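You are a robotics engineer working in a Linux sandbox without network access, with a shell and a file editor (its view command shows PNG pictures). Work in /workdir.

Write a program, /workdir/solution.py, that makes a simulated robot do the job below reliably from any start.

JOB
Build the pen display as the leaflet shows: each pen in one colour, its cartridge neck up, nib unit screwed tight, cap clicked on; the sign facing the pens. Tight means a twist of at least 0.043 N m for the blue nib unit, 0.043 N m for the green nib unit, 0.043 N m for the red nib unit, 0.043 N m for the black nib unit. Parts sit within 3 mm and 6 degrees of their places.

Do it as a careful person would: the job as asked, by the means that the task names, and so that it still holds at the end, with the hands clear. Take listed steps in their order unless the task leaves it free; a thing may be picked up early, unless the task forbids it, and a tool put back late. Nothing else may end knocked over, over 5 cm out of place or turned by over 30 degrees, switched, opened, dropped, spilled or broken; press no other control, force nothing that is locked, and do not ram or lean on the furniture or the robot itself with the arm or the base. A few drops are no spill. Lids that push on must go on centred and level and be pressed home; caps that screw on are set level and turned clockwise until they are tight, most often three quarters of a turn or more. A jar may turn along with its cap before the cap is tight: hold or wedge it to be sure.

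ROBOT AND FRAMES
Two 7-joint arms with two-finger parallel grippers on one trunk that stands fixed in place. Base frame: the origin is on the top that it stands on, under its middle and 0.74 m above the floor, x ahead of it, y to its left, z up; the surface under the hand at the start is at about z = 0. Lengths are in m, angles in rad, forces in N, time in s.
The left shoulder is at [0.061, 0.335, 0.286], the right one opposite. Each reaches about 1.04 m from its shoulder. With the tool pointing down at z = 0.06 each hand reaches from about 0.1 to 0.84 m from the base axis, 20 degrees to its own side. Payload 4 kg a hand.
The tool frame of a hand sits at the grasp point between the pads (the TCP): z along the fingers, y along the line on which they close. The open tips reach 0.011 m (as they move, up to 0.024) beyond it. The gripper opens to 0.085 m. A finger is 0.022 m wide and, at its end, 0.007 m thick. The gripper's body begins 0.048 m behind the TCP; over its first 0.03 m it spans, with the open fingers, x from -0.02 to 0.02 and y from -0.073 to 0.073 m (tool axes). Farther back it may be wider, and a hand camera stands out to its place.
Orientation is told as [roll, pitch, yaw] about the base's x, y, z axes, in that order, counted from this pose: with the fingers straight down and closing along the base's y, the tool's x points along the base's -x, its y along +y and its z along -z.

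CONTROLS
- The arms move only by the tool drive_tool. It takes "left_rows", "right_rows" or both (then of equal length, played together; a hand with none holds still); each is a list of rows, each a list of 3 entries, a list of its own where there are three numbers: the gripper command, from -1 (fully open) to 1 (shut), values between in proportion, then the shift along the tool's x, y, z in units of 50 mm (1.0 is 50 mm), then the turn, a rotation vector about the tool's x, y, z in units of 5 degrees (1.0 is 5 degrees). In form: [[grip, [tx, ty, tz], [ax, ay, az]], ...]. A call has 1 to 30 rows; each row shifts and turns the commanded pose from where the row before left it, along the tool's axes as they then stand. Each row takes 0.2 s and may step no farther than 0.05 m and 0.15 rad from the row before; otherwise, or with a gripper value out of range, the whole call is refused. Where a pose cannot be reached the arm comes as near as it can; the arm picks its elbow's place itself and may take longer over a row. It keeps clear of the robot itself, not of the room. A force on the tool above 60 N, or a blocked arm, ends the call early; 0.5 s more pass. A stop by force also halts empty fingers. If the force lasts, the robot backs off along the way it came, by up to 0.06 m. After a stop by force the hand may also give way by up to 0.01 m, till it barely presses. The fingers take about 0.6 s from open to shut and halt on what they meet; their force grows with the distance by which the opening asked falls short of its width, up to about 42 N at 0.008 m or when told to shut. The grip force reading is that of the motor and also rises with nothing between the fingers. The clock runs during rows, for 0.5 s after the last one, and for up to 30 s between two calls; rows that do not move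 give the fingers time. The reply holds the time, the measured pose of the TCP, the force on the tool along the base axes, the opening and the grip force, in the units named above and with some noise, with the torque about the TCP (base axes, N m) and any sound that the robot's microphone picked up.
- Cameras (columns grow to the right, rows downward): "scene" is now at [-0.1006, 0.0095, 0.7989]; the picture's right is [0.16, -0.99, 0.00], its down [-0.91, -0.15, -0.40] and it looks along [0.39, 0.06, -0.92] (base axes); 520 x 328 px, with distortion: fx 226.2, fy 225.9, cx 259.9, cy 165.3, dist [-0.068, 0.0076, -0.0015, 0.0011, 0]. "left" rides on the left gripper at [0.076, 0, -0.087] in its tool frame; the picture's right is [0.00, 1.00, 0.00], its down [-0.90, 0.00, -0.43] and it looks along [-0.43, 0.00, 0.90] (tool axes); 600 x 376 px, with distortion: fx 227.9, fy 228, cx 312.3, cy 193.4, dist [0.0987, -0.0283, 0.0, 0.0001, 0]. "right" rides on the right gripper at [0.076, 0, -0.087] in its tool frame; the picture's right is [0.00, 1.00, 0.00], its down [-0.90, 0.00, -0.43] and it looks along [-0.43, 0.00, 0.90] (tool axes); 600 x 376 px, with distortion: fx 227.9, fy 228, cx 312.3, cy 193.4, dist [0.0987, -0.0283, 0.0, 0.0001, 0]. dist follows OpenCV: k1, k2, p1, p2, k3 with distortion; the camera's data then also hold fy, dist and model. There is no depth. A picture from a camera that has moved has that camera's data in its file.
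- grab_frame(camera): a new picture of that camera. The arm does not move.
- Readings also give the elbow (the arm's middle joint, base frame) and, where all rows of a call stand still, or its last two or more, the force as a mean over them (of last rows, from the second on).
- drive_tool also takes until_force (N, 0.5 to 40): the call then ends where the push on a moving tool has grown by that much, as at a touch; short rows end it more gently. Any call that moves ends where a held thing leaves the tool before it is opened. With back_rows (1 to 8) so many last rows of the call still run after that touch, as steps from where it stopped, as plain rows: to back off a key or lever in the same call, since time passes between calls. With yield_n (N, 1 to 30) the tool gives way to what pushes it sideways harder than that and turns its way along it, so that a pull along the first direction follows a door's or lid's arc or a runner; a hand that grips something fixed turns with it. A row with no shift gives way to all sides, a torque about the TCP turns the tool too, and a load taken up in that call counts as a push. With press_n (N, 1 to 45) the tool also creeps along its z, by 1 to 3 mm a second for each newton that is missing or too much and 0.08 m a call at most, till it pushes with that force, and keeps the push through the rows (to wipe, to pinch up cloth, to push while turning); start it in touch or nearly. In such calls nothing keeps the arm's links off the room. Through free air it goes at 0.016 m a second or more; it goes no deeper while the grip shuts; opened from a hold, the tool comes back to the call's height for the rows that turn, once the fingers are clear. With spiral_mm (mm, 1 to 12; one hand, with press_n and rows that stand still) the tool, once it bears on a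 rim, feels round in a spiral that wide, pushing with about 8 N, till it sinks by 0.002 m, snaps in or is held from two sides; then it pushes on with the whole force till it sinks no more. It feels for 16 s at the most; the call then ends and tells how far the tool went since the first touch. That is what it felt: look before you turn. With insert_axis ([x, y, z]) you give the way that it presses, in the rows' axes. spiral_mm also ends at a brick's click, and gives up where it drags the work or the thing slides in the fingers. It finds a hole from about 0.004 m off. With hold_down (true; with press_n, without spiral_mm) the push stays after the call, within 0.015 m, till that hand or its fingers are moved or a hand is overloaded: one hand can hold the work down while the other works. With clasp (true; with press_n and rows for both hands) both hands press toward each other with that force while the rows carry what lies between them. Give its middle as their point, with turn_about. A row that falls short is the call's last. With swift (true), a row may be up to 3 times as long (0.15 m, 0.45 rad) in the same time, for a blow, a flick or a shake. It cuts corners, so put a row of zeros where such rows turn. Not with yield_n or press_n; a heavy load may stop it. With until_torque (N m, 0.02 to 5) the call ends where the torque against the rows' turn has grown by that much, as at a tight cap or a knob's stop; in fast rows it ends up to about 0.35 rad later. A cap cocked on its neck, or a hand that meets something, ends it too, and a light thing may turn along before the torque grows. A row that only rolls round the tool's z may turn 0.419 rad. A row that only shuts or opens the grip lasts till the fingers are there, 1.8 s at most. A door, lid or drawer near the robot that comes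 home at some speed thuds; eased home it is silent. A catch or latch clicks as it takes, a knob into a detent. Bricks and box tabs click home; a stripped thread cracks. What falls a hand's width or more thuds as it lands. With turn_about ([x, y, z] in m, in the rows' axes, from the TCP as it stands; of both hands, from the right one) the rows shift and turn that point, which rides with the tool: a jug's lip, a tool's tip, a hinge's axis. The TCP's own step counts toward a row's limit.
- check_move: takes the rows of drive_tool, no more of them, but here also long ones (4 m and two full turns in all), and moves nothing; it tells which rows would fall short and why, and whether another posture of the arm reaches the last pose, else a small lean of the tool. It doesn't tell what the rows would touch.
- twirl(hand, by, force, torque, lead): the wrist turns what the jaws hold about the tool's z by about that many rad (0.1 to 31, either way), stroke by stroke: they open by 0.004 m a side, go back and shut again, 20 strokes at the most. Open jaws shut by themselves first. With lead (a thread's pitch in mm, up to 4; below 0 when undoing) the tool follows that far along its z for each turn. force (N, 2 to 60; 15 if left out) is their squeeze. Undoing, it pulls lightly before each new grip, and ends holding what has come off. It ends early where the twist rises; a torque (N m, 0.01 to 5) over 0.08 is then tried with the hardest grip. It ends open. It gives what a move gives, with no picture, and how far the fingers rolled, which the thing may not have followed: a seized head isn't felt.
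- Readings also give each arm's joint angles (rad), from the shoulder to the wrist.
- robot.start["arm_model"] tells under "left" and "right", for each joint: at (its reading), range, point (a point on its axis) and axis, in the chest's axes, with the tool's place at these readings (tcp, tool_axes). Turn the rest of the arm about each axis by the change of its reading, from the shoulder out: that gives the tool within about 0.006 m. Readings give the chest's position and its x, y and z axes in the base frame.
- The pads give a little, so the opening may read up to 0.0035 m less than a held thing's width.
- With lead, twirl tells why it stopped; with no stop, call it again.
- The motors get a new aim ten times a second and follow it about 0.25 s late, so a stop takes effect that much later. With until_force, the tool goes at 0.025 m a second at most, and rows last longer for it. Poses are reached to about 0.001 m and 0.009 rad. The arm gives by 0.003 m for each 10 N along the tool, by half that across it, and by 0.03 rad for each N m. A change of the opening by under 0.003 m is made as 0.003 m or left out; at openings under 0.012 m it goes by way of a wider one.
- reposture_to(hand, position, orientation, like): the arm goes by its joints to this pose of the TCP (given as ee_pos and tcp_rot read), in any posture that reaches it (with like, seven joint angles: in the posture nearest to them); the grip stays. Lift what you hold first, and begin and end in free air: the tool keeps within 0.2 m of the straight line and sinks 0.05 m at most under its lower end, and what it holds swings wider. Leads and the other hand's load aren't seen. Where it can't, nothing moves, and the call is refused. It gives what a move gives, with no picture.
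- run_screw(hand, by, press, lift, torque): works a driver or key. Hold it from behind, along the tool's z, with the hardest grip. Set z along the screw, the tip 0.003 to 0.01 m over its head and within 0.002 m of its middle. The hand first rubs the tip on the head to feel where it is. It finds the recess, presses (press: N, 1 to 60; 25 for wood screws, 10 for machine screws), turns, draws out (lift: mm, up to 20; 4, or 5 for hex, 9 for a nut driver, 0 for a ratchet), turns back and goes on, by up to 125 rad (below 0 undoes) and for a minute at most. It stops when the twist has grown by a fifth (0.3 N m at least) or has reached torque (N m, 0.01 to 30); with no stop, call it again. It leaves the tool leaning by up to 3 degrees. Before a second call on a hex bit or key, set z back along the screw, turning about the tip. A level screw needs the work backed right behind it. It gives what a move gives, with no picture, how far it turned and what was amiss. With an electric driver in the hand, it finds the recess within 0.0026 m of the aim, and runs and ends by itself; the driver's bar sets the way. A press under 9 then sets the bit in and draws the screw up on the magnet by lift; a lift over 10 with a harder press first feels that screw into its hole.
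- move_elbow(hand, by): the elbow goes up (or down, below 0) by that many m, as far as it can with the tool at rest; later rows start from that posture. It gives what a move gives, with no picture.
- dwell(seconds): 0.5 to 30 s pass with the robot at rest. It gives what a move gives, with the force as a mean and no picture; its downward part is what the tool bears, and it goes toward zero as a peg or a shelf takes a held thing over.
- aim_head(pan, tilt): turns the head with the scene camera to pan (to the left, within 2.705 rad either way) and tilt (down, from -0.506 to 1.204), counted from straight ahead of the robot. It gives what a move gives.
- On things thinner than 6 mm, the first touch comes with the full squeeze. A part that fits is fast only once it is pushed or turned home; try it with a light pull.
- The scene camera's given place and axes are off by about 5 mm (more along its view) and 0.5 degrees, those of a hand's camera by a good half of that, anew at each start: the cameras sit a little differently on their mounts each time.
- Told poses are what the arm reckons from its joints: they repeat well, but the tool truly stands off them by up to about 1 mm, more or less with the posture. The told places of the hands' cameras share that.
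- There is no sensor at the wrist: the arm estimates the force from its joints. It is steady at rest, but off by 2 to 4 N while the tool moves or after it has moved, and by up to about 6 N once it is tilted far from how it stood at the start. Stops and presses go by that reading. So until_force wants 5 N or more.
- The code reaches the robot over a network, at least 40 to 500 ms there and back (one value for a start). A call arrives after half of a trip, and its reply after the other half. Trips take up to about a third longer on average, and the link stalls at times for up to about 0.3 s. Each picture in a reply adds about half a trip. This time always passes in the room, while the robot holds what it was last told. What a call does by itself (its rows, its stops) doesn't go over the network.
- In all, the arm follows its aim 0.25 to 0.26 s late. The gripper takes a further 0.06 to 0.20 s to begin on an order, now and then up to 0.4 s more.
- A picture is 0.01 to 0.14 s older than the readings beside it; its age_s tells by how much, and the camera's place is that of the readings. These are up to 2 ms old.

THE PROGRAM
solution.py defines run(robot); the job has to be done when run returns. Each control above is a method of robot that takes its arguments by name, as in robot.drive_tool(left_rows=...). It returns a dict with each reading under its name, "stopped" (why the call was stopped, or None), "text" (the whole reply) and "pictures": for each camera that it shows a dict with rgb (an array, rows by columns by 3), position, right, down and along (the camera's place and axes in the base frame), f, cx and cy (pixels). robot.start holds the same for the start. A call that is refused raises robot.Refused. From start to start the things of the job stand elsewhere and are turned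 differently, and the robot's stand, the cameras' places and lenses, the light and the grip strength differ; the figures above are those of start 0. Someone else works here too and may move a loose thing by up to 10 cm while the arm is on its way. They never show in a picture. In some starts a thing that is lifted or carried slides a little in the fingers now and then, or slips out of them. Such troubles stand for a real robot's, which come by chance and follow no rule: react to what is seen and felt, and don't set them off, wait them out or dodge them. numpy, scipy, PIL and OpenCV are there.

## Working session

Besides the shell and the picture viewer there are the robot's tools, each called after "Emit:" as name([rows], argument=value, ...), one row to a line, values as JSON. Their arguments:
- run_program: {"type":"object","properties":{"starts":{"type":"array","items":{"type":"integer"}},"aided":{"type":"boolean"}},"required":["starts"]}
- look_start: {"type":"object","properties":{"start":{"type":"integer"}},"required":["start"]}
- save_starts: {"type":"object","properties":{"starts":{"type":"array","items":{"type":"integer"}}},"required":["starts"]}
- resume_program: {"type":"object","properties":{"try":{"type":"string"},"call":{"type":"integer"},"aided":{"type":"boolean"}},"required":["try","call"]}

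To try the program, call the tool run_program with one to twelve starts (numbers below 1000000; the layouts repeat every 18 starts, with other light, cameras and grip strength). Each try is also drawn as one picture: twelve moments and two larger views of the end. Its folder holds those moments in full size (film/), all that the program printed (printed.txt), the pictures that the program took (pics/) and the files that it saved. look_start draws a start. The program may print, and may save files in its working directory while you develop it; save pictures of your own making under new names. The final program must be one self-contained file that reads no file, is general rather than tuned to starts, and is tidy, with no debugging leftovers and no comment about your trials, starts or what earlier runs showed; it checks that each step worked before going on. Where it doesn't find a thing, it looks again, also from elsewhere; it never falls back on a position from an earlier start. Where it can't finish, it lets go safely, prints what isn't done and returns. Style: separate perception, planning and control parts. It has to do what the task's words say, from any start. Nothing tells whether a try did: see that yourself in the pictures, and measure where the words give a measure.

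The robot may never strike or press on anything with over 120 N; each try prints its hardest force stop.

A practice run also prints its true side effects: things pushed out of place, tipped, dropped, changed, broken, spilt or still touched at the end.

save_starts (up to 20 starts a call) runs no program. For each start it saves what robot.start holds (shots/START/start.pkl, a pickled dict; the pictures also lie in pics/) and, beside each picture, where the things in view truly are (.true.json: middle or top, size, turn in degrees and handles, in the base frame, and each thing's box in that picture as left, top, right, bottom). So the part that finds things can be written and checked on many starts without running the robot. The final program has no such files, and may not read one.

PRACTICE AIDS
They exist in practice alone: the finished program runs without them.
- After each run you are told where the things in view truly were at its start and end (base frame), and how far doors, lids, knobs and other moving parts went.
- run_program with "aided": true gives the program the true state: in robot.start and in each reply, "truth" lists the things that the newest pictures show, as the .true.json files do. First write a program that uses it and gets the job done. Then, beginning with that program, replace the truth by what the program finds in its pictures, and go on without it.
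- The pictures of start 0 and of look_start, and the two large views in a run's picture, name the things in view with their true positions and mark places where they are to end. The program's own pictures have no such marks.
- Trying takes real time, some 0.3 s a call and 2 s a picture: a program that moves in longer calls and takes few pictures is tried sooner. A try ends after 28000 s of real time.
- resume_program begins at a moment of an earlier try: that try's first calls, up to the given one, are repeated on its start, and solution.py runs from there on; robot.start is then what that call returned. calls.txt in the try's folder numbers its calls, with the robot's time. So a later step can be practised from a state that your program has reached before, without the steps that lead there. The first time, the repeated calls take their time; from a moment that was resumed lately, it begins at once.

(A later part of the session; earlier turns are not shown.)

View /workdir/pics/a.png

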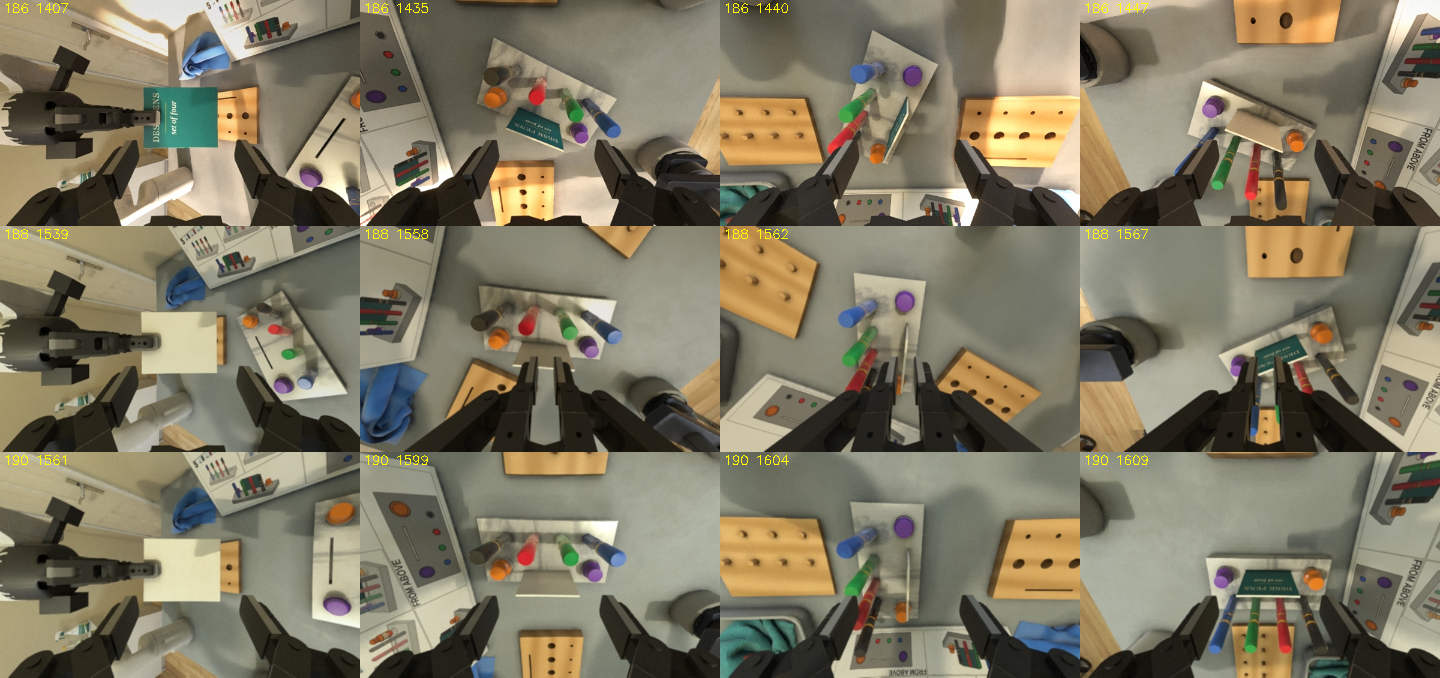

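```bash
cd /workdir; ls dev dev/src; wc -l dev/src/*; grep -h "Setback\|ERROR\|thud" runs/035_*/log.txt | cut -c1-200 | head -40
```

```text
dev:
b1.txt
b2.txt
build.py
c1.py
c2.py
c3.py
collect.py
collect2.py
crop.py
e1.py
e2.py
e3.py
e4.py
e5.py
e6.py
ed.py
exp.py
g1.py
g2.py
g3.py
g4.py
g5.py
g6.py
ih.py
k1.py
k2.py
kin0.py
lg.sh
lib.py
m1.py
m2.py
m3.py
met.py
mount0.pkl
mounts.pkl
p1.py
p2.py
p3.py
p4.py
prelude.py
rv.py
sc_40.pkl
sc_43.pkl
sc_45.pkl
sc_46.pkl
sc_47.pkl
sc_48.pkl
sc_49.pkl
sc_51.pkl
sc_52.pkl
sc_53.pkl
sc_55.pkl
scene0.pkl
scene1.pkl
scene10.pkl
scene11.pkl
scene12.pkl
scene13.pkl
scene14.pkl
scene15.pkl
scene16.pkl
scene17.pkl
scene19.pkl
scene2.pkl
scene3.pkl
scene4.pkl
scene5.pkl
scene6.pkl
scene7.pkl
scene8.pkl
scene9.pkl
sheet.py
show.py
sm.sh
src
src_015
src_016
src_020
src_021
src_024
src_025
src_026
src_034
src_035
sv.py
t.py
top.py
why.py
xlib.py

dev/src:
00_head.py
10_shapes.py
20_views.py
22_edges.py
24_parts.py
28_scene.py
40_kinematics.py
42_routes.py
44_grasps.py
50_control.py
52_eyes.py
54_skills.py
60_job.py
   114 dev/src/00_head.py
   252 dev/src/10_shapes.py
   156 dev/src/20_views.py
   164 dev/src/22_edges.py
   230 dev/src/24_parts.py
   280 dev/src/28_scene.py
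   106 dev/src/40_kinematics.py
   127 dev/src/42_routes.py
   430 dev/src/44_grasps.py
   165 dev/src/50_control.py
   164 dev/src/52_eyes.py
   404 dev/src/54_skills.py
   129 dev/src/60_job.py
  2721 total
 913 1535.8 PRINT Setback: the black nib unit called for another approach.
1251 2042.8 PRINT Setback: the black cap was not where it had been seen.
 653 1109.9 PRINT Setback: the blue nib unit called for another approach.
1532 2490.1 PRINT Setback: the teal sign did not go in.
1167 2138.7 PRINT Setback: the black cap called for another approach.
 922 1535.0 PRINT Setback: the black nib unit was not made out in the fingers.
1301 2132.3 PRINT Setback: the red cap slipped out of the fingers.
 823 1604.4 PRINT Setback: the peg board did not move.
 872 1694.7 PRINT Setback: the fingers did not close on the green nib unit.
 914 1786.8 PRINT Setback: the peg board did not move.
 956 1876.2 PRINT Setback: the peg board did not move.
1262 2503.2 PRINT Setback: the red cap could not be looked at.
1264 2506.2 PRINT Setback: the red cap could not be looked at.
1317 2598.1 PRINT Setback: the blue cap called for another approach.
1489 2874.0 PRINT Setback: the green cap called for another approach.
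```

```bash
cd /workdir; cat dev/src/28_scene*
```

```text
FACING_ROBOT = np.arange(-130, -49, 2) * DEG
LEAST_MATCH = {STAND: 0.36, LEAFLET: 0.38, RACK: 0.45, BOARD: 0.4, TRAY: 0.12}
ANY_HEIGHT, IN_HOLE, LEANING_IN_SEAT = slack(8, 4, 0.3, 3), slack(0.6, 0.2, 0.4, 1), slack(2, 1, 3, 1)


class Scene:
    """What is known of the things on the table. A part that the stand carries is in its place in the display."""

    def __init__(self):
        self.stand, self.leaflet, self.rack, self.board, self.tray = self.furniture = [
            Thing('stand', STAND), Thing('leaflet', LEAFLET), Thing('rack', RACK), Thing('peg board', BOARD),
            Thing('tray', TRAY)]
        self.parts = [Thing(f'{colour} {kind.name}', kind.shape(colour), kind=kind, colour=colour)
                      for kind in LEAFLET_STEPS for colour in kind.colours]
        self.things = self.furniture + self.parts + [Thing('mast', MAST, np.eye(4))]
        self.delivered = set()                              # the parts that were ever brought to their seats
        self.doubts = {part: [] for part in self.parts}     # where each part was sought in vain

    def known(self, *besides):
        return [thing for thing in self.things if thing.place is not None and thing not in besides]

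    def loose(self):
        """The parts that are known to lie or stand about."""
        return [part for part in self.parts if part.place is not None and part.carrier is None]

    def part(self, kind, colour):
        return next(part for part in self.parts if part.kind is kind and part.colour == colour)

    def seat(self, part):
        """Where a part belongs. A pen is built up on its barrel, as that stands in its hole."""
        if part.kind in (CARTRIDGE, NIB, CAP):
            barrel = self.part(BARREL, part.colour)
            foot = barrel.pose if barrel.carrier is self.stand else self.seat(barrel)
            return foot @ shift(Z * (part.kind.seat - STAND_FLOOR))
        if part.kind is SIGN:
            return self.stand.pose @ shift(SIGN_SLOT + STAND_FLOOR * Z) @ turn(-90 * DEG * Z)
        return self.stand.pose @ shift({**PEN_HOLES, **INK_WELLS}[part.colour] + STAND_FLOOR * Z)

    def find_furniture(self, things, views):
        """Looks for pieces of furniture anywhere in the views, or near where they were; True if all are found."""
        options, others = {}, [other for other in self.known(*things) if other in self.furniture]
        for thing in things:
            yaws = np.arange(0, 360, 3) * DEG if thing is self.stand else FACING_ROBOT
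            options[thing] = [(pose, score - LEAST_MATCH[thing.shape], None)
                              for pose, score in match_marks(views, thing.shape, yaws, 12)
                              if (thing.place is None or distance(pose, thing.pose) < 0.16)
                              and not any(overlap(thing, pose, other, other.pose) for other in others)]
        found = share_out(options, 0)
        for thing, (pose, *_) in found.items():
            note('furniture', thing.name, _[0], origin(pose) / MM, yaw_of(pose) / DEG)  # DEV
            thing.put(fit(views, thing.shape, pose, ON_TABLE, self.known(thing))[0])
        return len(found) == len(things)

    def follow(self, thing, views):
        """Corrects the pose of a piece of furniture by new views; False if they don't show it.

        The stand may seem a little higher or lower than it is, which takes up the errors of the arm.
        """
        others, sigmas = self.known(thing), ANY_HEIGHT if thing is self.stand else ON_TABLE
        level, wide, narrow = on_table(thing.pose), (5, 3, 2, 1.5, 1.5), (2, 1.5, 1.5, 1.5)
        ways = [(sigmas, wide)] + [(sigmas, narrow), (ON_TABLE, wide)] * (thing is self.stand)
        pose, agreeing = max((fit(views, thing.shape, level, give, others, reaches) for give, reaches in ways),
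                             key=lambda match: round(match[1], 1) - (abs(origin(match[0])[2]) > 3 * MM))
        if agreeing < 0.5 and self.find_furniture([thing], views):
            pose, agreeing = fit(views, thing.shape, thing.pose, sigmas, others)
        note('follow', thing.name, agreeing, (origin(pose) - origin(level)) / MM)  # DEV
        if agreeing >= 0.5:
            thing.put(pose)
        return agreeing >= 0.5

    def follow_barrel(self, colour, view):
        """Corrects how a barrel stands in its hole."""
        barrel = self.part(BARREL, colour)
        pose, agreeing = fit([view], barrel.shape, self.seat(barrel), IN_HOLE, self.known(barrel), (2.5, 1.5, 1.5))
        note('barrel', agreeing, (transform(pose, 0.086 * Z) - transform(self.seat(barrel), 0.086 * Z)) / MM)  # DEV
        barrel.put(pose if agreeing > 0.5 else self.seat(barrel), self.stand)

    def calibrate(self, mount, views):
        """Calibrates a camera on the stand, as seen from near and from afar; False unless enough views agree."""
        others = self.known(self.stand)
        for reaches in ((10, 8, 6, 4, 2.5, 1.5, 1.5), (4, 2.5, 1.5, 1.5)):
            expected, sightings = on_table(self.stand.pose), {}
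            for view in views:
                if view.mount is mount and view.sees(transform(expected, STAND.edges[0]), others).mean() > 0.55:
                    seen, agreeing = fit([view], STAND, expected, slack(8, 6, 0.4, 3), others, reaches)
                    if agreeing > 0.7:
                        sightings[view] = sighting(view, seen, expected, others)
            correction, pose, agreeing = reconcile(mount, expected, sightings)
            note('calibrate', len(sightings), agreeing, origin(correction) / MM, rotation_of(correction) / DEG)  # DEV
            if agreeing < 4:
                return False
            mount.correction, mount.calibrated = correction, True
            self.stand.put(pose)
        return True

    def usual_places(self, part):
        """The poses in which such a part is kept, or was last put, each with what carries it there."""
        on_rack = {SIGN: [shift(RACK_SLOT + RACK_FLOOR * Z) @ turn(side * 90 * DEG * Z) for side in (-1, 1)],
                   BARREL: [shift(hole + RACK_FLOOR * Z) for hole in ROWS[0]],
                   CARTRIDGE: [shift(hole + RACK_FLOOR * Z) for hole in ROWS[1]]}
        places = [(self.rack.pose @ place, self.rack) for place in on_rack.get(part.kind, ())]
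        if part.kind is CAP:
            places += [(self.board.pose @ shift(peg + BOARD_TOP * Z), None) for row in ROWS for peg in row]
        if part in self.delivered:
            places.append((self.seat(part), self.stand))
        return places

    def usual_matches(self, part, views, others, leaning):
        """How well the views show a part in each of its usual places, leaning too if asked: pose, score and carrier."""
        for pose, carrier in self.usual_places(part):
            near = views_of_spot(views, transform(pose, part.kind.length * Z), others, 8 * MM)
            if len(near) > 1 and not any(overlap(part, pose, other, other.pose) for other in others
                                         if other.kind and other.carrier is not self.stand):
                yield *weighed(near, part, pose, STANDING, others, (3, 2, 1.5)), carrier
                if leaning and carrier is self.rack and part.kind is not SIGN:
                    yield *match_leaning(near, part, pose, others), carrier

    def credible(self, part, pose, score, carrier=None):
        """A match, marked down where the part is unlikely to be and where print or a hole would mimic it."""
        centre = transform(pose, part.shape.centre)
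        printed = self.leaflet.clearance(centre[None])[0] < centre[2] / 2
        hole = not carrier and axis(pose)[2] > 0.9 and self.stand.clearance(origin(pose)[None] - 5 * MM * Z)[0] < 0
        in_vain = sum(np.linalg.norm(centre - place) < 12 * MM for place in self.doubts[part])
        far = part.last_seen is not None and np.linalg.norm((centre - part.last_seen)[:2]) > 0.14
        unlikely = not carrier and (far or len(self.doubts[part]) > 2)
        return pose, score - 0.06 * in_vain - 0.13 * unlikely - 0.3 * (printed or hole), carrier

    def doubt(self, part):
        """Forgets where a part is, and notes that it wasn't to be had there."""
        self.doubts[part].append(part.centre)
        part.lose()

    def find_racked(self, views):
        """Tells what stands where in the rack. Colours are told apart best by sharing out the holes among them all."""
        for kind in (SIGN, BARREL, CARTRIDGE):
            options = {part: list(self.usual_matches(part, views, self.known(), False))
                       for part in self.parts if part.kind is kind}
            for part, (pose, _, carrier) in share_out(options, FAINT / 2).items():
                note('found', part.name, _, part_error(part, pose))  # DEV
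                part.put(pose, carrier)

    def find(self, parts, views):
        """Looks for parts in their usual places and all over. Black comes last: shadows mimic it."""
        for part in parts:
            part.lose()
        for colour in (*INKS, *SIGN.colours, *PENS):
            others = self.known()
            options = {part: [self.credible(part, *match) for match in self.usual_matches(part, views, others, True)]
                       for part in parts if part.colour == colour}
            found = share_out(options, FAINT)
            for spot in self.spots(views, colour) if options and colour not in SIGN.colours else ():
                if len(found) == len(options) and min(match[1] for match in found.values()) > CLEAR:
                    break
                near = views_of_spot(views, spot, others)
                for part, matches in options.items() if len(near) > 1 else ():
                    matches.append(self.credible(part, *match_part(near, part, spot, others)))
                found = share_out(options, FAINT)
            for part, (pose, score, carrier) in found.items():
                note('found', part.name, score, part_error(part, pose))  # DEV
                part.put(pose, carrier, score > DISTINCT)

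    def spots(self, views, colour):
        """Where parts of a colour may be. Black ones are also sought by their gold bands."""
        if colour != 'black':
            return colour_spots(views, colour, self.known(), 8)
        black, gold = (colour_spots(views, name, self.known(), 16) for name in ('black', 'gold'))
        return np.vstack([black[:6], gold[:6], black[6:]])

    def confirm(self, part, views):
        """Corrects the pose of a part by near views; forgets it and gives False if the last one doesn't show it.

        A racked part counts as there while its rack is: seen from above, glints hide its colour. A single view
        can't tell depth, so it only serves to refine a pose.
        """
        others = self.known(part)
        if part.carrier:
            pose, score = fit(views, part.shape, part.pose, STANDING, others)
            there = fit(views, RACK, self.rack.pose, ON_TABLE, self.known(self.rack), (1.5,))[1] > 0.7
            note('confirm', part.name, there, part_error(part, pose))  # DEV
        else:
            pose, score = (match_part(views, part, part.centre, others) if len(views) > 1 else
                           weighed(views, part, part.pose, LYING, others, (4, 2.5, 1.5)))
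            centre = transform(pose, part.shape.centre)
            moved = np.linalg.norm(centre - part.centre) > 6 * MM
            if moved and len(views) > 1:
                pose, score = max((pose, score), match_part(views, part, centre, others), key=lambda match: match[1])
            shown = evidence(views[-1:], part.shape, pose, others, 0.3) > 0.15
            there = shown and score > (DISTINCT if moved else FAINT)
            note('confirm', part.name, len(views), score, there, part_error(part, pose))  # DEV
        if there:
            part.put(pose, part.carrier, score > DISTINCT)
        else:
            self.doubt(part)
        return there

    def review(self, centre, views, besides, radius=0.09):
        """Brings up to date what lies around a place that the views show."""
        for thing in (self.stand, self.rack, self.board):
            if thing.place is not None and thing.clearance(centre[None])[0] < radius / 2:
                self.follow(thing, views)
        moved = []
        for part in self.loose():
            others = self.known(part)
            if part is not besides and np.linalg.norm(part.centre - centre) < radius and all(
                    view.sees(part.centre[None], others)[0] for view in views):
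                if weighed(views, part, part.pose, LYING, others)[1] < 0.2:
                    moved.append(part)
        self.find(moved, views)

    def identify(self, part, view, score):
        """The part that a hand holds. If it looks more like another of its kind, the two exchange what is known."""
        hand = part.carrier
        for other in self.parts:
            if other.kind is part.kind and other.colour in PENS and other.carrier not in (hand, self.stand):
                guess = replace(other, place=part.place, carrier=hand)
                place, better = fit_held(view, hand.pose, guess, IN_FINGERS, SLIPS[:1])
                if better > score + 0.2 and colour_lead([view], other, hand.pose @ place, ()) > 0:
                    part.place, part.carrier, part.last_seen = other.place, other.carrier, other.last_seen
                    other.put(hand.pose @ place, hand)
                    return other
        return part

    def shows_seated(self, part, views):
        """Whether the views show a part at its seat, where it may lean a little."""
        others = self.known(part)
        for lean in (0, 2.5, -2.5):
            start = self.seat(part) @ turn(Y * lean * DEG)
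            pose = fit(views, part.shape, start, LEANING_IN_SEAT, others, (6, 4, 2.5, 1.5, 1.5))[0]
            note('seated', part.name, evidence(views, part.shape, pose, others, 0.25), origin(inverse(self.seat(part)) @ pose) / MM, angle_between(axis(pose), Z) / DEG)  # DEV
            if evidence(views, part.shape, pose, others, 0.25) > FAINT:
                return True
        return False


IN_FINGERS = np.array([3 * MM, 0.5 * MM, 3 * MM, 0.4 * DEG, 8 * DEG, 0.5 * DEG])
ACROSS_FINGERS = np.array([0.5 * MM, 2 * MM, 1 * MM, 4 * DEG, 0.5 * DEG, 0.5 * DEG])
PADS = 15 * MM * Z
# The ways in which a part may have slid, swung or been taken end for end, each with a cost; the likeliest first.
SLIPS = sorted([(abs(x) / 200 + abs(z) / 300 + abs(pitch) / 400, np.array([x * MM, 0, z * MM, 0, pitch * DEG, 0]))
                for x in (0, 5, -5) for z in (0, 5, -5, 10, -10, 16) for pitch in (0, 6, -6, 12, -12, 20, -20, 30, -30)]
               + [(0.12, np.array([x * MM, 0, 0, 0, np.pi, 0])) for x in range(-24, 25, 6)], key=lambda slip: slip[0])


def centred(place, kind):
    """A place in the fingers as their grip makes it: midway between the pads and, unless clearly askew, along them."""
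    along = axis(place) if abs(axis(place)[1]) > 2.5 * DEG and not kind.flats else axis(place) * [1, 0, 1]
    length = (PADS - origin(place)) @ axis(place)
    pads = (origin(place) + length * axis(place)) * [1, 0, 1]
    return pose_along(pads - length * unit(along), along, place[:3, 0])


def fit_held(view, tool, part, sigmas, slips=SLIPS):
    """A part's place in the fingers and its score, from a view and the tool's pose. Slips are tried at their cost."""
    best = (part.place, -1.0)
    for cost, slip in slips:
        if best[1] > 0.65 - cost:
            break
        start = nudged(part.place, PADS, slip)
        place, agreeing = fit([view], part.shape, start, sigmas, (), (6, 4, 2.5, 1.5, 1.5), [tool])
        whole = evidence([view], part.shape, tool @ place, least_seen=0.15)
        ends = evidence([view], part.shape, tool @ place, least_seen=0.02, crosswise=0.6)
        score = agreeing ** 2 if part.kind is SIGN else (whole + ends) / 2
        best = max(best, (place, score - cost), key=lambda match: match[1])
    return best


def confirm_held(part, view):
    """Corrects a part's sideways place in the fingers by the hand's own camera; False if it seems to have slid."""
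    tool = part.carrier.pose
    place = fit([view], part.shape, part.place, IN_FINGERS * [1, 2, 0.2, 3, 1, 1], (), (5, 3, 2, 1.5), [tool])[0]
    seen, expected = (view.project(transform(pose, part.shape.pieces[0].bottom)) for pose in (tool @ place, part.pose))
    across_end = seen[seen[:, 1].argmin()] + [[0, 1.5], [0, -1.5]]
    end = max(-np.diff(sample(view.likeness(material), across_end))[0] for material in part.shape.materials[:2])
    note('own view', softened(end), (seen - expected).mean(0), place_change(part.place, place))  # DEV
    if np.abs((seen - expected).mean(0)).max() > 3 or part.colour in PENS and softened(end) < 0.2:
        return False
    part.place = shift((origin(place) - origin(part.place)) * Y) @ part.place
    return True
```

```bash
cd /workdir; cat dev/src/60_job* dev/src/52_eyes*
```

```text
# ======================================================================================================
# The job
# ======================================================================================================

PATIENCE = 40                       # the most steps spent on one part
MISHAPS = (Setback, ValueError)     # a step fails, or nothing can be worked out from its pictures
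OPEN, FASTENED, DOUBTED, DONE = range(4)


class Job:
    """Works through the leaflet's steps in their order, and checks each before the next.

    A part is open until it is fastened in its place, and done once it is seen there. If it isn't seen it is
    doubted, until the fingers have found it there.
    """

    def __init__(self, robot):
        self.worker = Worker(robot)
        self.scene = self.worker.scene
        self.stage = dict.fromkeys(self.scene.parts, OPEN)
        self.effort = dict.fromkeys(self.scene.parts, 0)
        self.setbacks_in_a_row = 0

    def advance(self, part):
        """Takes the next step toward having a part in its place."""
        worker, hand = self.worker, part.carrier
        if burdened := [other for other in worker.hands if other.held not in (None, part)]:
            worker.put_away(burdened[0])
        elif part.place is None:
            if not worker.search(part):
                self.effort[part] += PATIENCE // 5
                raise Setback(f'the {part.name} was not found')
        elif part.carrier is self.scene.stand:
            (worker.screw if part.kind is NIB else worker.press)(part)
            self.stage[part] = DONE if self.stage[part] == DOUBTED else FASTENED
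        elif hand not in worker.hands:
            worker.pick(worker.in_the_way(part) or part)
        elif self.setbacks_in_a_row % 6 == 5:
            worker.put_away(hand)
        elif upright_in_hand(part.place) and can_seat(hand, part.kind, self.scene.seat(part), part.place):
            worker.set_in(hand)
            self.stage[part] = FASTENED if part.kind in (BARREL, BOTTLE, SIGN) or part in worker.clicked else OPEN
        elif not upright_in_hand(part.place) and takeover(part.kind, part.place, hand.gap) is not None:
            worker.hand_over(hand)
        else:
            worker.put_away(hand)

    def urgency(self, part):
        """A part in hand or on the stand comes first, then one just lost, then the one that is easiest to grasp."""
        if part.place is None:
            return 30 + 3 * self.effort[part] if part.last_seen is None else 0
        if part.carrier is self.scene.stand or part.carrier in self.worker.hands:
            return -1
        return min((grasp.cost for grasp in self.worker.grasps(part)), default=25) + 3 * max(self.effort[part] - 2, 0)

    def check(self, parts):
        """Looks at a step's parts from several sides, first from the front."""
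        scene = self.scene
        middle = np.mean([transform(scene.seat(part), part.kind.length * Z) for part in parts], axis=0)
        sides = np.array([-Y, -X, Y, X]) @ scene.stand.pose[:3, :3].T
        views = self.worker.look(self.worker.nearest_hand(middle), middle + 0.04 * sides[:3], 0.17, 0.07 * sides[1:])
        if not scene.follow(scene.stand, views):
            self.worker.recover_stand()
            raise Setback('the stand was not where it had been seen')
        for part in parts:
            self.stage[part] = DONE if scene.shows_seated(part, views) else DOUBTED

    def complete(self, kind):
        """Carries out one step of the leaflet; False if the patience with a part has run out."""
        while parts := [part for part in self.scene.parts if part.kind is kind and self.stage[part] != DONE]:
            checkpoint(self)  # DEV
            left = [part for part in parts if self.stage[part] != FASTENED]
            part = min(left, key=self.urgency) if left else parts[0]
            self.effort[part] += 1
            if self.effort[part] > PATIENCE:
                return False
            try:
                note('==', part.name if left else 'check', self.effort[part])  # DEV
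                if self.setbacks_in_a_row % 4 == 2:
                    self.worker.regroup()
                if left:
                    self.advance(part)
                else:
                    self.check(parts)
                self.setbacks_in_a_row = 0
            except MISHAPS as setback:
                print(f'Setback: {setback}.')
                if not isinstance(setback, Setback): note('ERROR', traceback.format_exc())  # DEV
                self.setbacks_in_a_row += 1
        return True

    def carry_out(self):
        """Surveys the table and works through the steps, as far as that can be done."""
        for aside in (0, 0.05, -0.05):
            try:
                if resumed(self): break  # DEV
                self.worker.survey(aside)
                break
            except MISHAPS as setback:
                print(f'Setback: {setback}.')
        else:
            return
        for kind in LEAFLET_STEPS:
            if not self.complete(kind):
                return

    def wind_up(self):
        """Puts down whatever is still held, takes the hands clear and tells what isn't done."""
        for hand in sorted(self.worker.hands, key=lambda hand: not hand.held):
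            for free in (self.worker.put_away, self.worker.put_away, self.worker.set_down, self.worker.set_down):
                try:
                    if hand.held:
                        free(hand)
                    self.worker.park(hand)
                    break
                except MISHAPS as setback:
                    print(f'Setback: {setback}.')
        missing = [part.name + ' (set in, but not checked)' * (self.stage[part] == FASTENED)
                   for part in self.scene.parts if self.stage[part] != DONE]
        print('Not done: ' + ', '.join(missing) + '.' if missing else 'The display is built.')


def run(robot):
    robot = watched(robot)  # DEV
    job = Job(robot)
    job.carry_out()
    job.wind_up()


# What the hands keep clear of until the table has been seen, and the places at which they look.
UNSEEN = Thing('whatever stands on the table', Shape([box((0, 800), (-800, 800), (0, 115), 'grey')]), np.eye(4))
OVERVIEW = {'left': ((0.34, 0.4), (0.34, 0.2), (0.34, 0.2), (0.3, 0), (0.3, 0)),
            'right': ((0.3, -0.45), (0.3, -0.25), (0.46, -0.45), (0.34, -0.25), (0.3, -0.05), (0.3, -0.05))}
AHEAD = {'left': (0.25, 0.05), 'right': (-0.15, -0.45)}
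OVER_STAND = np.array([(0.04, 0, 0), (-0.04, 0, 0), (0, 0.03, 0), (0, -0.03, 0)])
AROUND_BOARD = np.c_[[(0.11, 0.07), (0.11, -0.07), (0, -0.09), (-0.11, -0.07), (-0.11, 0.07), (0, 0.09)], np.zeros(6)]
SWEEP = np.mgrid[0.17:0.4:0.21, -0.5:0.51:0.2].reshape(2, -1).T


class Lookout:
    """Moves the hands about the table and looks through their cameras, to keep the scene up to date."""

    def __init__(self, robot):
        readings = dict(robot.start)
        self.hands = self.left, self.right = [Hand(robot, readings, name) for name in ('left', 'right')]
        self.left.other, self.right.other = self.right, self.left
        self.scene, self.unseen, self.board_home = Scene(), [UNSEEN], None

    def reach(self, hand, goal, then=()):
        """Takes a hand past all things to a pose from which it can go on to some more; False if there is no way."""
        return hand.travel(goal, self.scene.known(hand.held) + self.unseen, then)

    def park(self, hand):
        """Takes a hand out of the other's way."""
        if distance(hand.pose, hand.parking) > 0.03 and not self.reach(hand, hand.parking):
            hand.withdraw(0.05)
            if not self.reach(hand, hand.parking):
                hand.go_home()
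                self.reach(hand, hand.parking)
        if not hand.held:
            hand.open(OPEN_GAP)

    def regroup(self):
        """Parks both hands and takes the strain out of the arms' postures."""
        for hand in sorted(self.hands, key=lambda hand: bool(hand.held)):
            self.park(hand)
            if distance(hand.pose, hand.parking) < 0.03:
                hand.reposture(hand.parking)

    def look(self, hand, targets, height, seen_from=()):
        """Views of places from a height above them, each from another side; those out of reach are left out."""
        self.park(hand.other)
        views, sides = [], list(seen_from)
        for target in targets:
            target = np.r_[target, 0][:3]
            eyes = [target + side for side in sides[-3:]]
            options = outlooks(hand, target, self.scene.known(hand.held), height, eyes)
            if any(self.reach(hand, tool) for tool in options[:16]):
                views.append(hand.view())
                sides.append(views[-1].eye - target)
        return views

    def nearest_hand(self, place):
        """The empty hand that can best look at a place."""
        over = shift(np.r_[place[:2], 0.2])
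        return min(self.hands, key=lambda hand: bool(hand.held) - hand.side * place[1] + distance(hand.pose, over) / 5)

    def survey(self, aside):
        """Finds the furniture, calibrates both cameras on the stand and finds the parts.

        The viewpoints are shifted so far aside from the usual ones.
        """
        scene, views, self.unseen = self.scene, [], [UNSEEN]
        for thing in scene.parts + scene.furniture:
            thing.lose()
        for hand in self.hands:
            hand.line(shift([0.38, origin(hand.pose)[1], 0.36]) @ shift(-origin(hand.pose)) @ hand.pose, 0.045)
        for hand in self.hands:
            views += self.look(hand, np.add(OVERVIEW[hand.name], aside), 0.34)
            for y in np.add(AHEAD[hand.name], aside):
                if self.reach(hand, looking([0.4, y, 0.42], [0.48, y, 0], X)):
                    views.append(hand.view())
        if not scene.find_furniture([scene.stand, scene.leaflet], views):
            raise Setback('the stand and the leaflet were not both seen')
        for hand in (self.right, self.left):
            for _ in range(3):
                views += self.look(hand, transform(scene.stand.pose, OVER_STAND), 0.23)
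                scene.find_furniture([scene.stand], views[-2:])
                if scene.calibrate(hand.mount, views):
                    break
        scene.leaflet.lose()
        if not scene.find_furniture([scene.leaflet, scene.rack, scene.board], views):
            raise Setback('the leaflet, the rack and the peg board were not all seen')
        scene.find_furniture([scene.tray], views)
        views += self.look(self.left, [scene.rack.centre + aside * Y] * 3, 0.23)
        scene.follow(scene.rack, views[-3:])
        scene.find_racked(views)
        if scene.part(SIGN, *SIGN.colours).place is None:
            raise Setback('the sign was not seen in the rack')
        self.unseen = []
        close = self.look(self.right, transform(scene.board.pose, AROUND_BOARD), 0.21)
        for thing in (scene.stand, scene.board, scene.tray):
            if thing.place is not None:
                scene.follow(thing, close)
        scene.find([part for part in scene.parts if part.place is None], views + close)
        self.board_home = scene.board.pose

    def recover_stand(self):
        """Looks for the stand after it wasn't seen where it had been."""
        stand = self.scene.stand
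        self.scene.follow(stand, self.look(self.nearest_hand(stand.centre), [stand.centre] * 2, 0.3))

    def look_around(self, place):
        """Looks at a bit of the table from several sides, for the parts that are missing or have moved."""
        views, nearest = [], self.nearest_hand(place)
        for hand in (nearest, nearest.other):
            if len(views) < 3 and not hand.held:
                hand.open(OPEN_GAP)
                views += self.look(hand, np.add(place[:2], [(0, 0), (0, 0.04), (0, -0.04), (0, 0)]), 0.23)
        if views:
            self.scene.review(np.r_[place[:2], 0], views, None, 0.15)
            self.scene.find([part for part in self.scene.parts if part.place is None], views)

    def search(self, part):
        """Looks for a part where it was last seen, then all over the table; False if it isn't found."""
        places = [*SWEEP, *(thing.centre[:2] for thing in (self.scene.stand, self.scene.rack, self.scene.board))]
        if part.last_seen is not None:
            places = sorted([part.last_seen[:2], *places], key=lambda place: np.linalg.norm(place - part.last_seen[:2]))
        for place in places:
            self.look_around(place)
            if part.place is not None:
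                return True
        part.last_seen, self.scene.doubts[part] = None, []
        return False

    def look_across(self, hand):
        """Measures with the other camera, looking across the fingers, how a part sits in a hand; gives the view."""
        part, viewer = hand.held, hand.other
        self.park(viewer)
        if not self.reach(hand, showing(hand)):
            raise Setback(f'the {part.name} could not be held out')
        target = transform(part.pose, Z * min(part.kind.top_grip, part.kind.length * 0.8) / 2)
        eyes = [target + unit([0, -hand.side, 1]) * (part.shape.high[1] + away) for away in (0.16, 0.18, 0.21)]
        if not any(self.reach(viewer, looking(eye, target, top)) for eye in eyes for top in (X, X + Z)):
            raise Setback(f'the {part.name} could not be looked at')
        view = viewer.view()
        place, score = fit_held(view, hand.pose, part, IN_FINGERS)
        note('inspect', part.name, score, place_change(part.place, place), part_error(part, hand.pose @ place))  # DEV
        if score < CLEAR and (held := self.scene.identify(part, view, score)) is not part:
            hand.held = held
            raise Setback(f'the {held.name} was taken for the {part.name}')
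        if score > (DISTINCT if distance(place, part.place) > 6 * MM else FAINT):
            part.place = centred(place, part.kind)
        elif part.kind is not SIGN:
            raise Setback(f'the {part.name} was not made out in the fingers')
        return view

    def inspect(self, hand):
        """Measures how a part sits upright in a hand, looking across the fingers and then along them.

        In the second view the fingers centre the part, so it shows by how much the two arms disagree.
        """
        part, first, tool = hand.held, self.look_across(hand), hand.pose
        if part.kind is SIGN or not self.reach(hand, tool @ turn(-Z * np.sign(tool[2, 1]) * 90 * DEG)):
            return
        seen, score = fit_held(hand.other.view(), hand.pose, part, ACROSS_FINGERS, SLIPS[:1])
        place = centred(seen, part.kind)
        note('inspect2', score, place_change(place, seen), place_change(part.place, place))  # DEV
        if score > FAINT and distance(seen, place) < 3 * MM:
            part.place, disagreement = place, shift(origin(hand.pose @ seen) - origin(hand.pose @ place))
            part.place = centred(fit_held(first, disagreement @ tool, part, IN_FINGERS, SLIPS[:1])[0], part.kind)
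```

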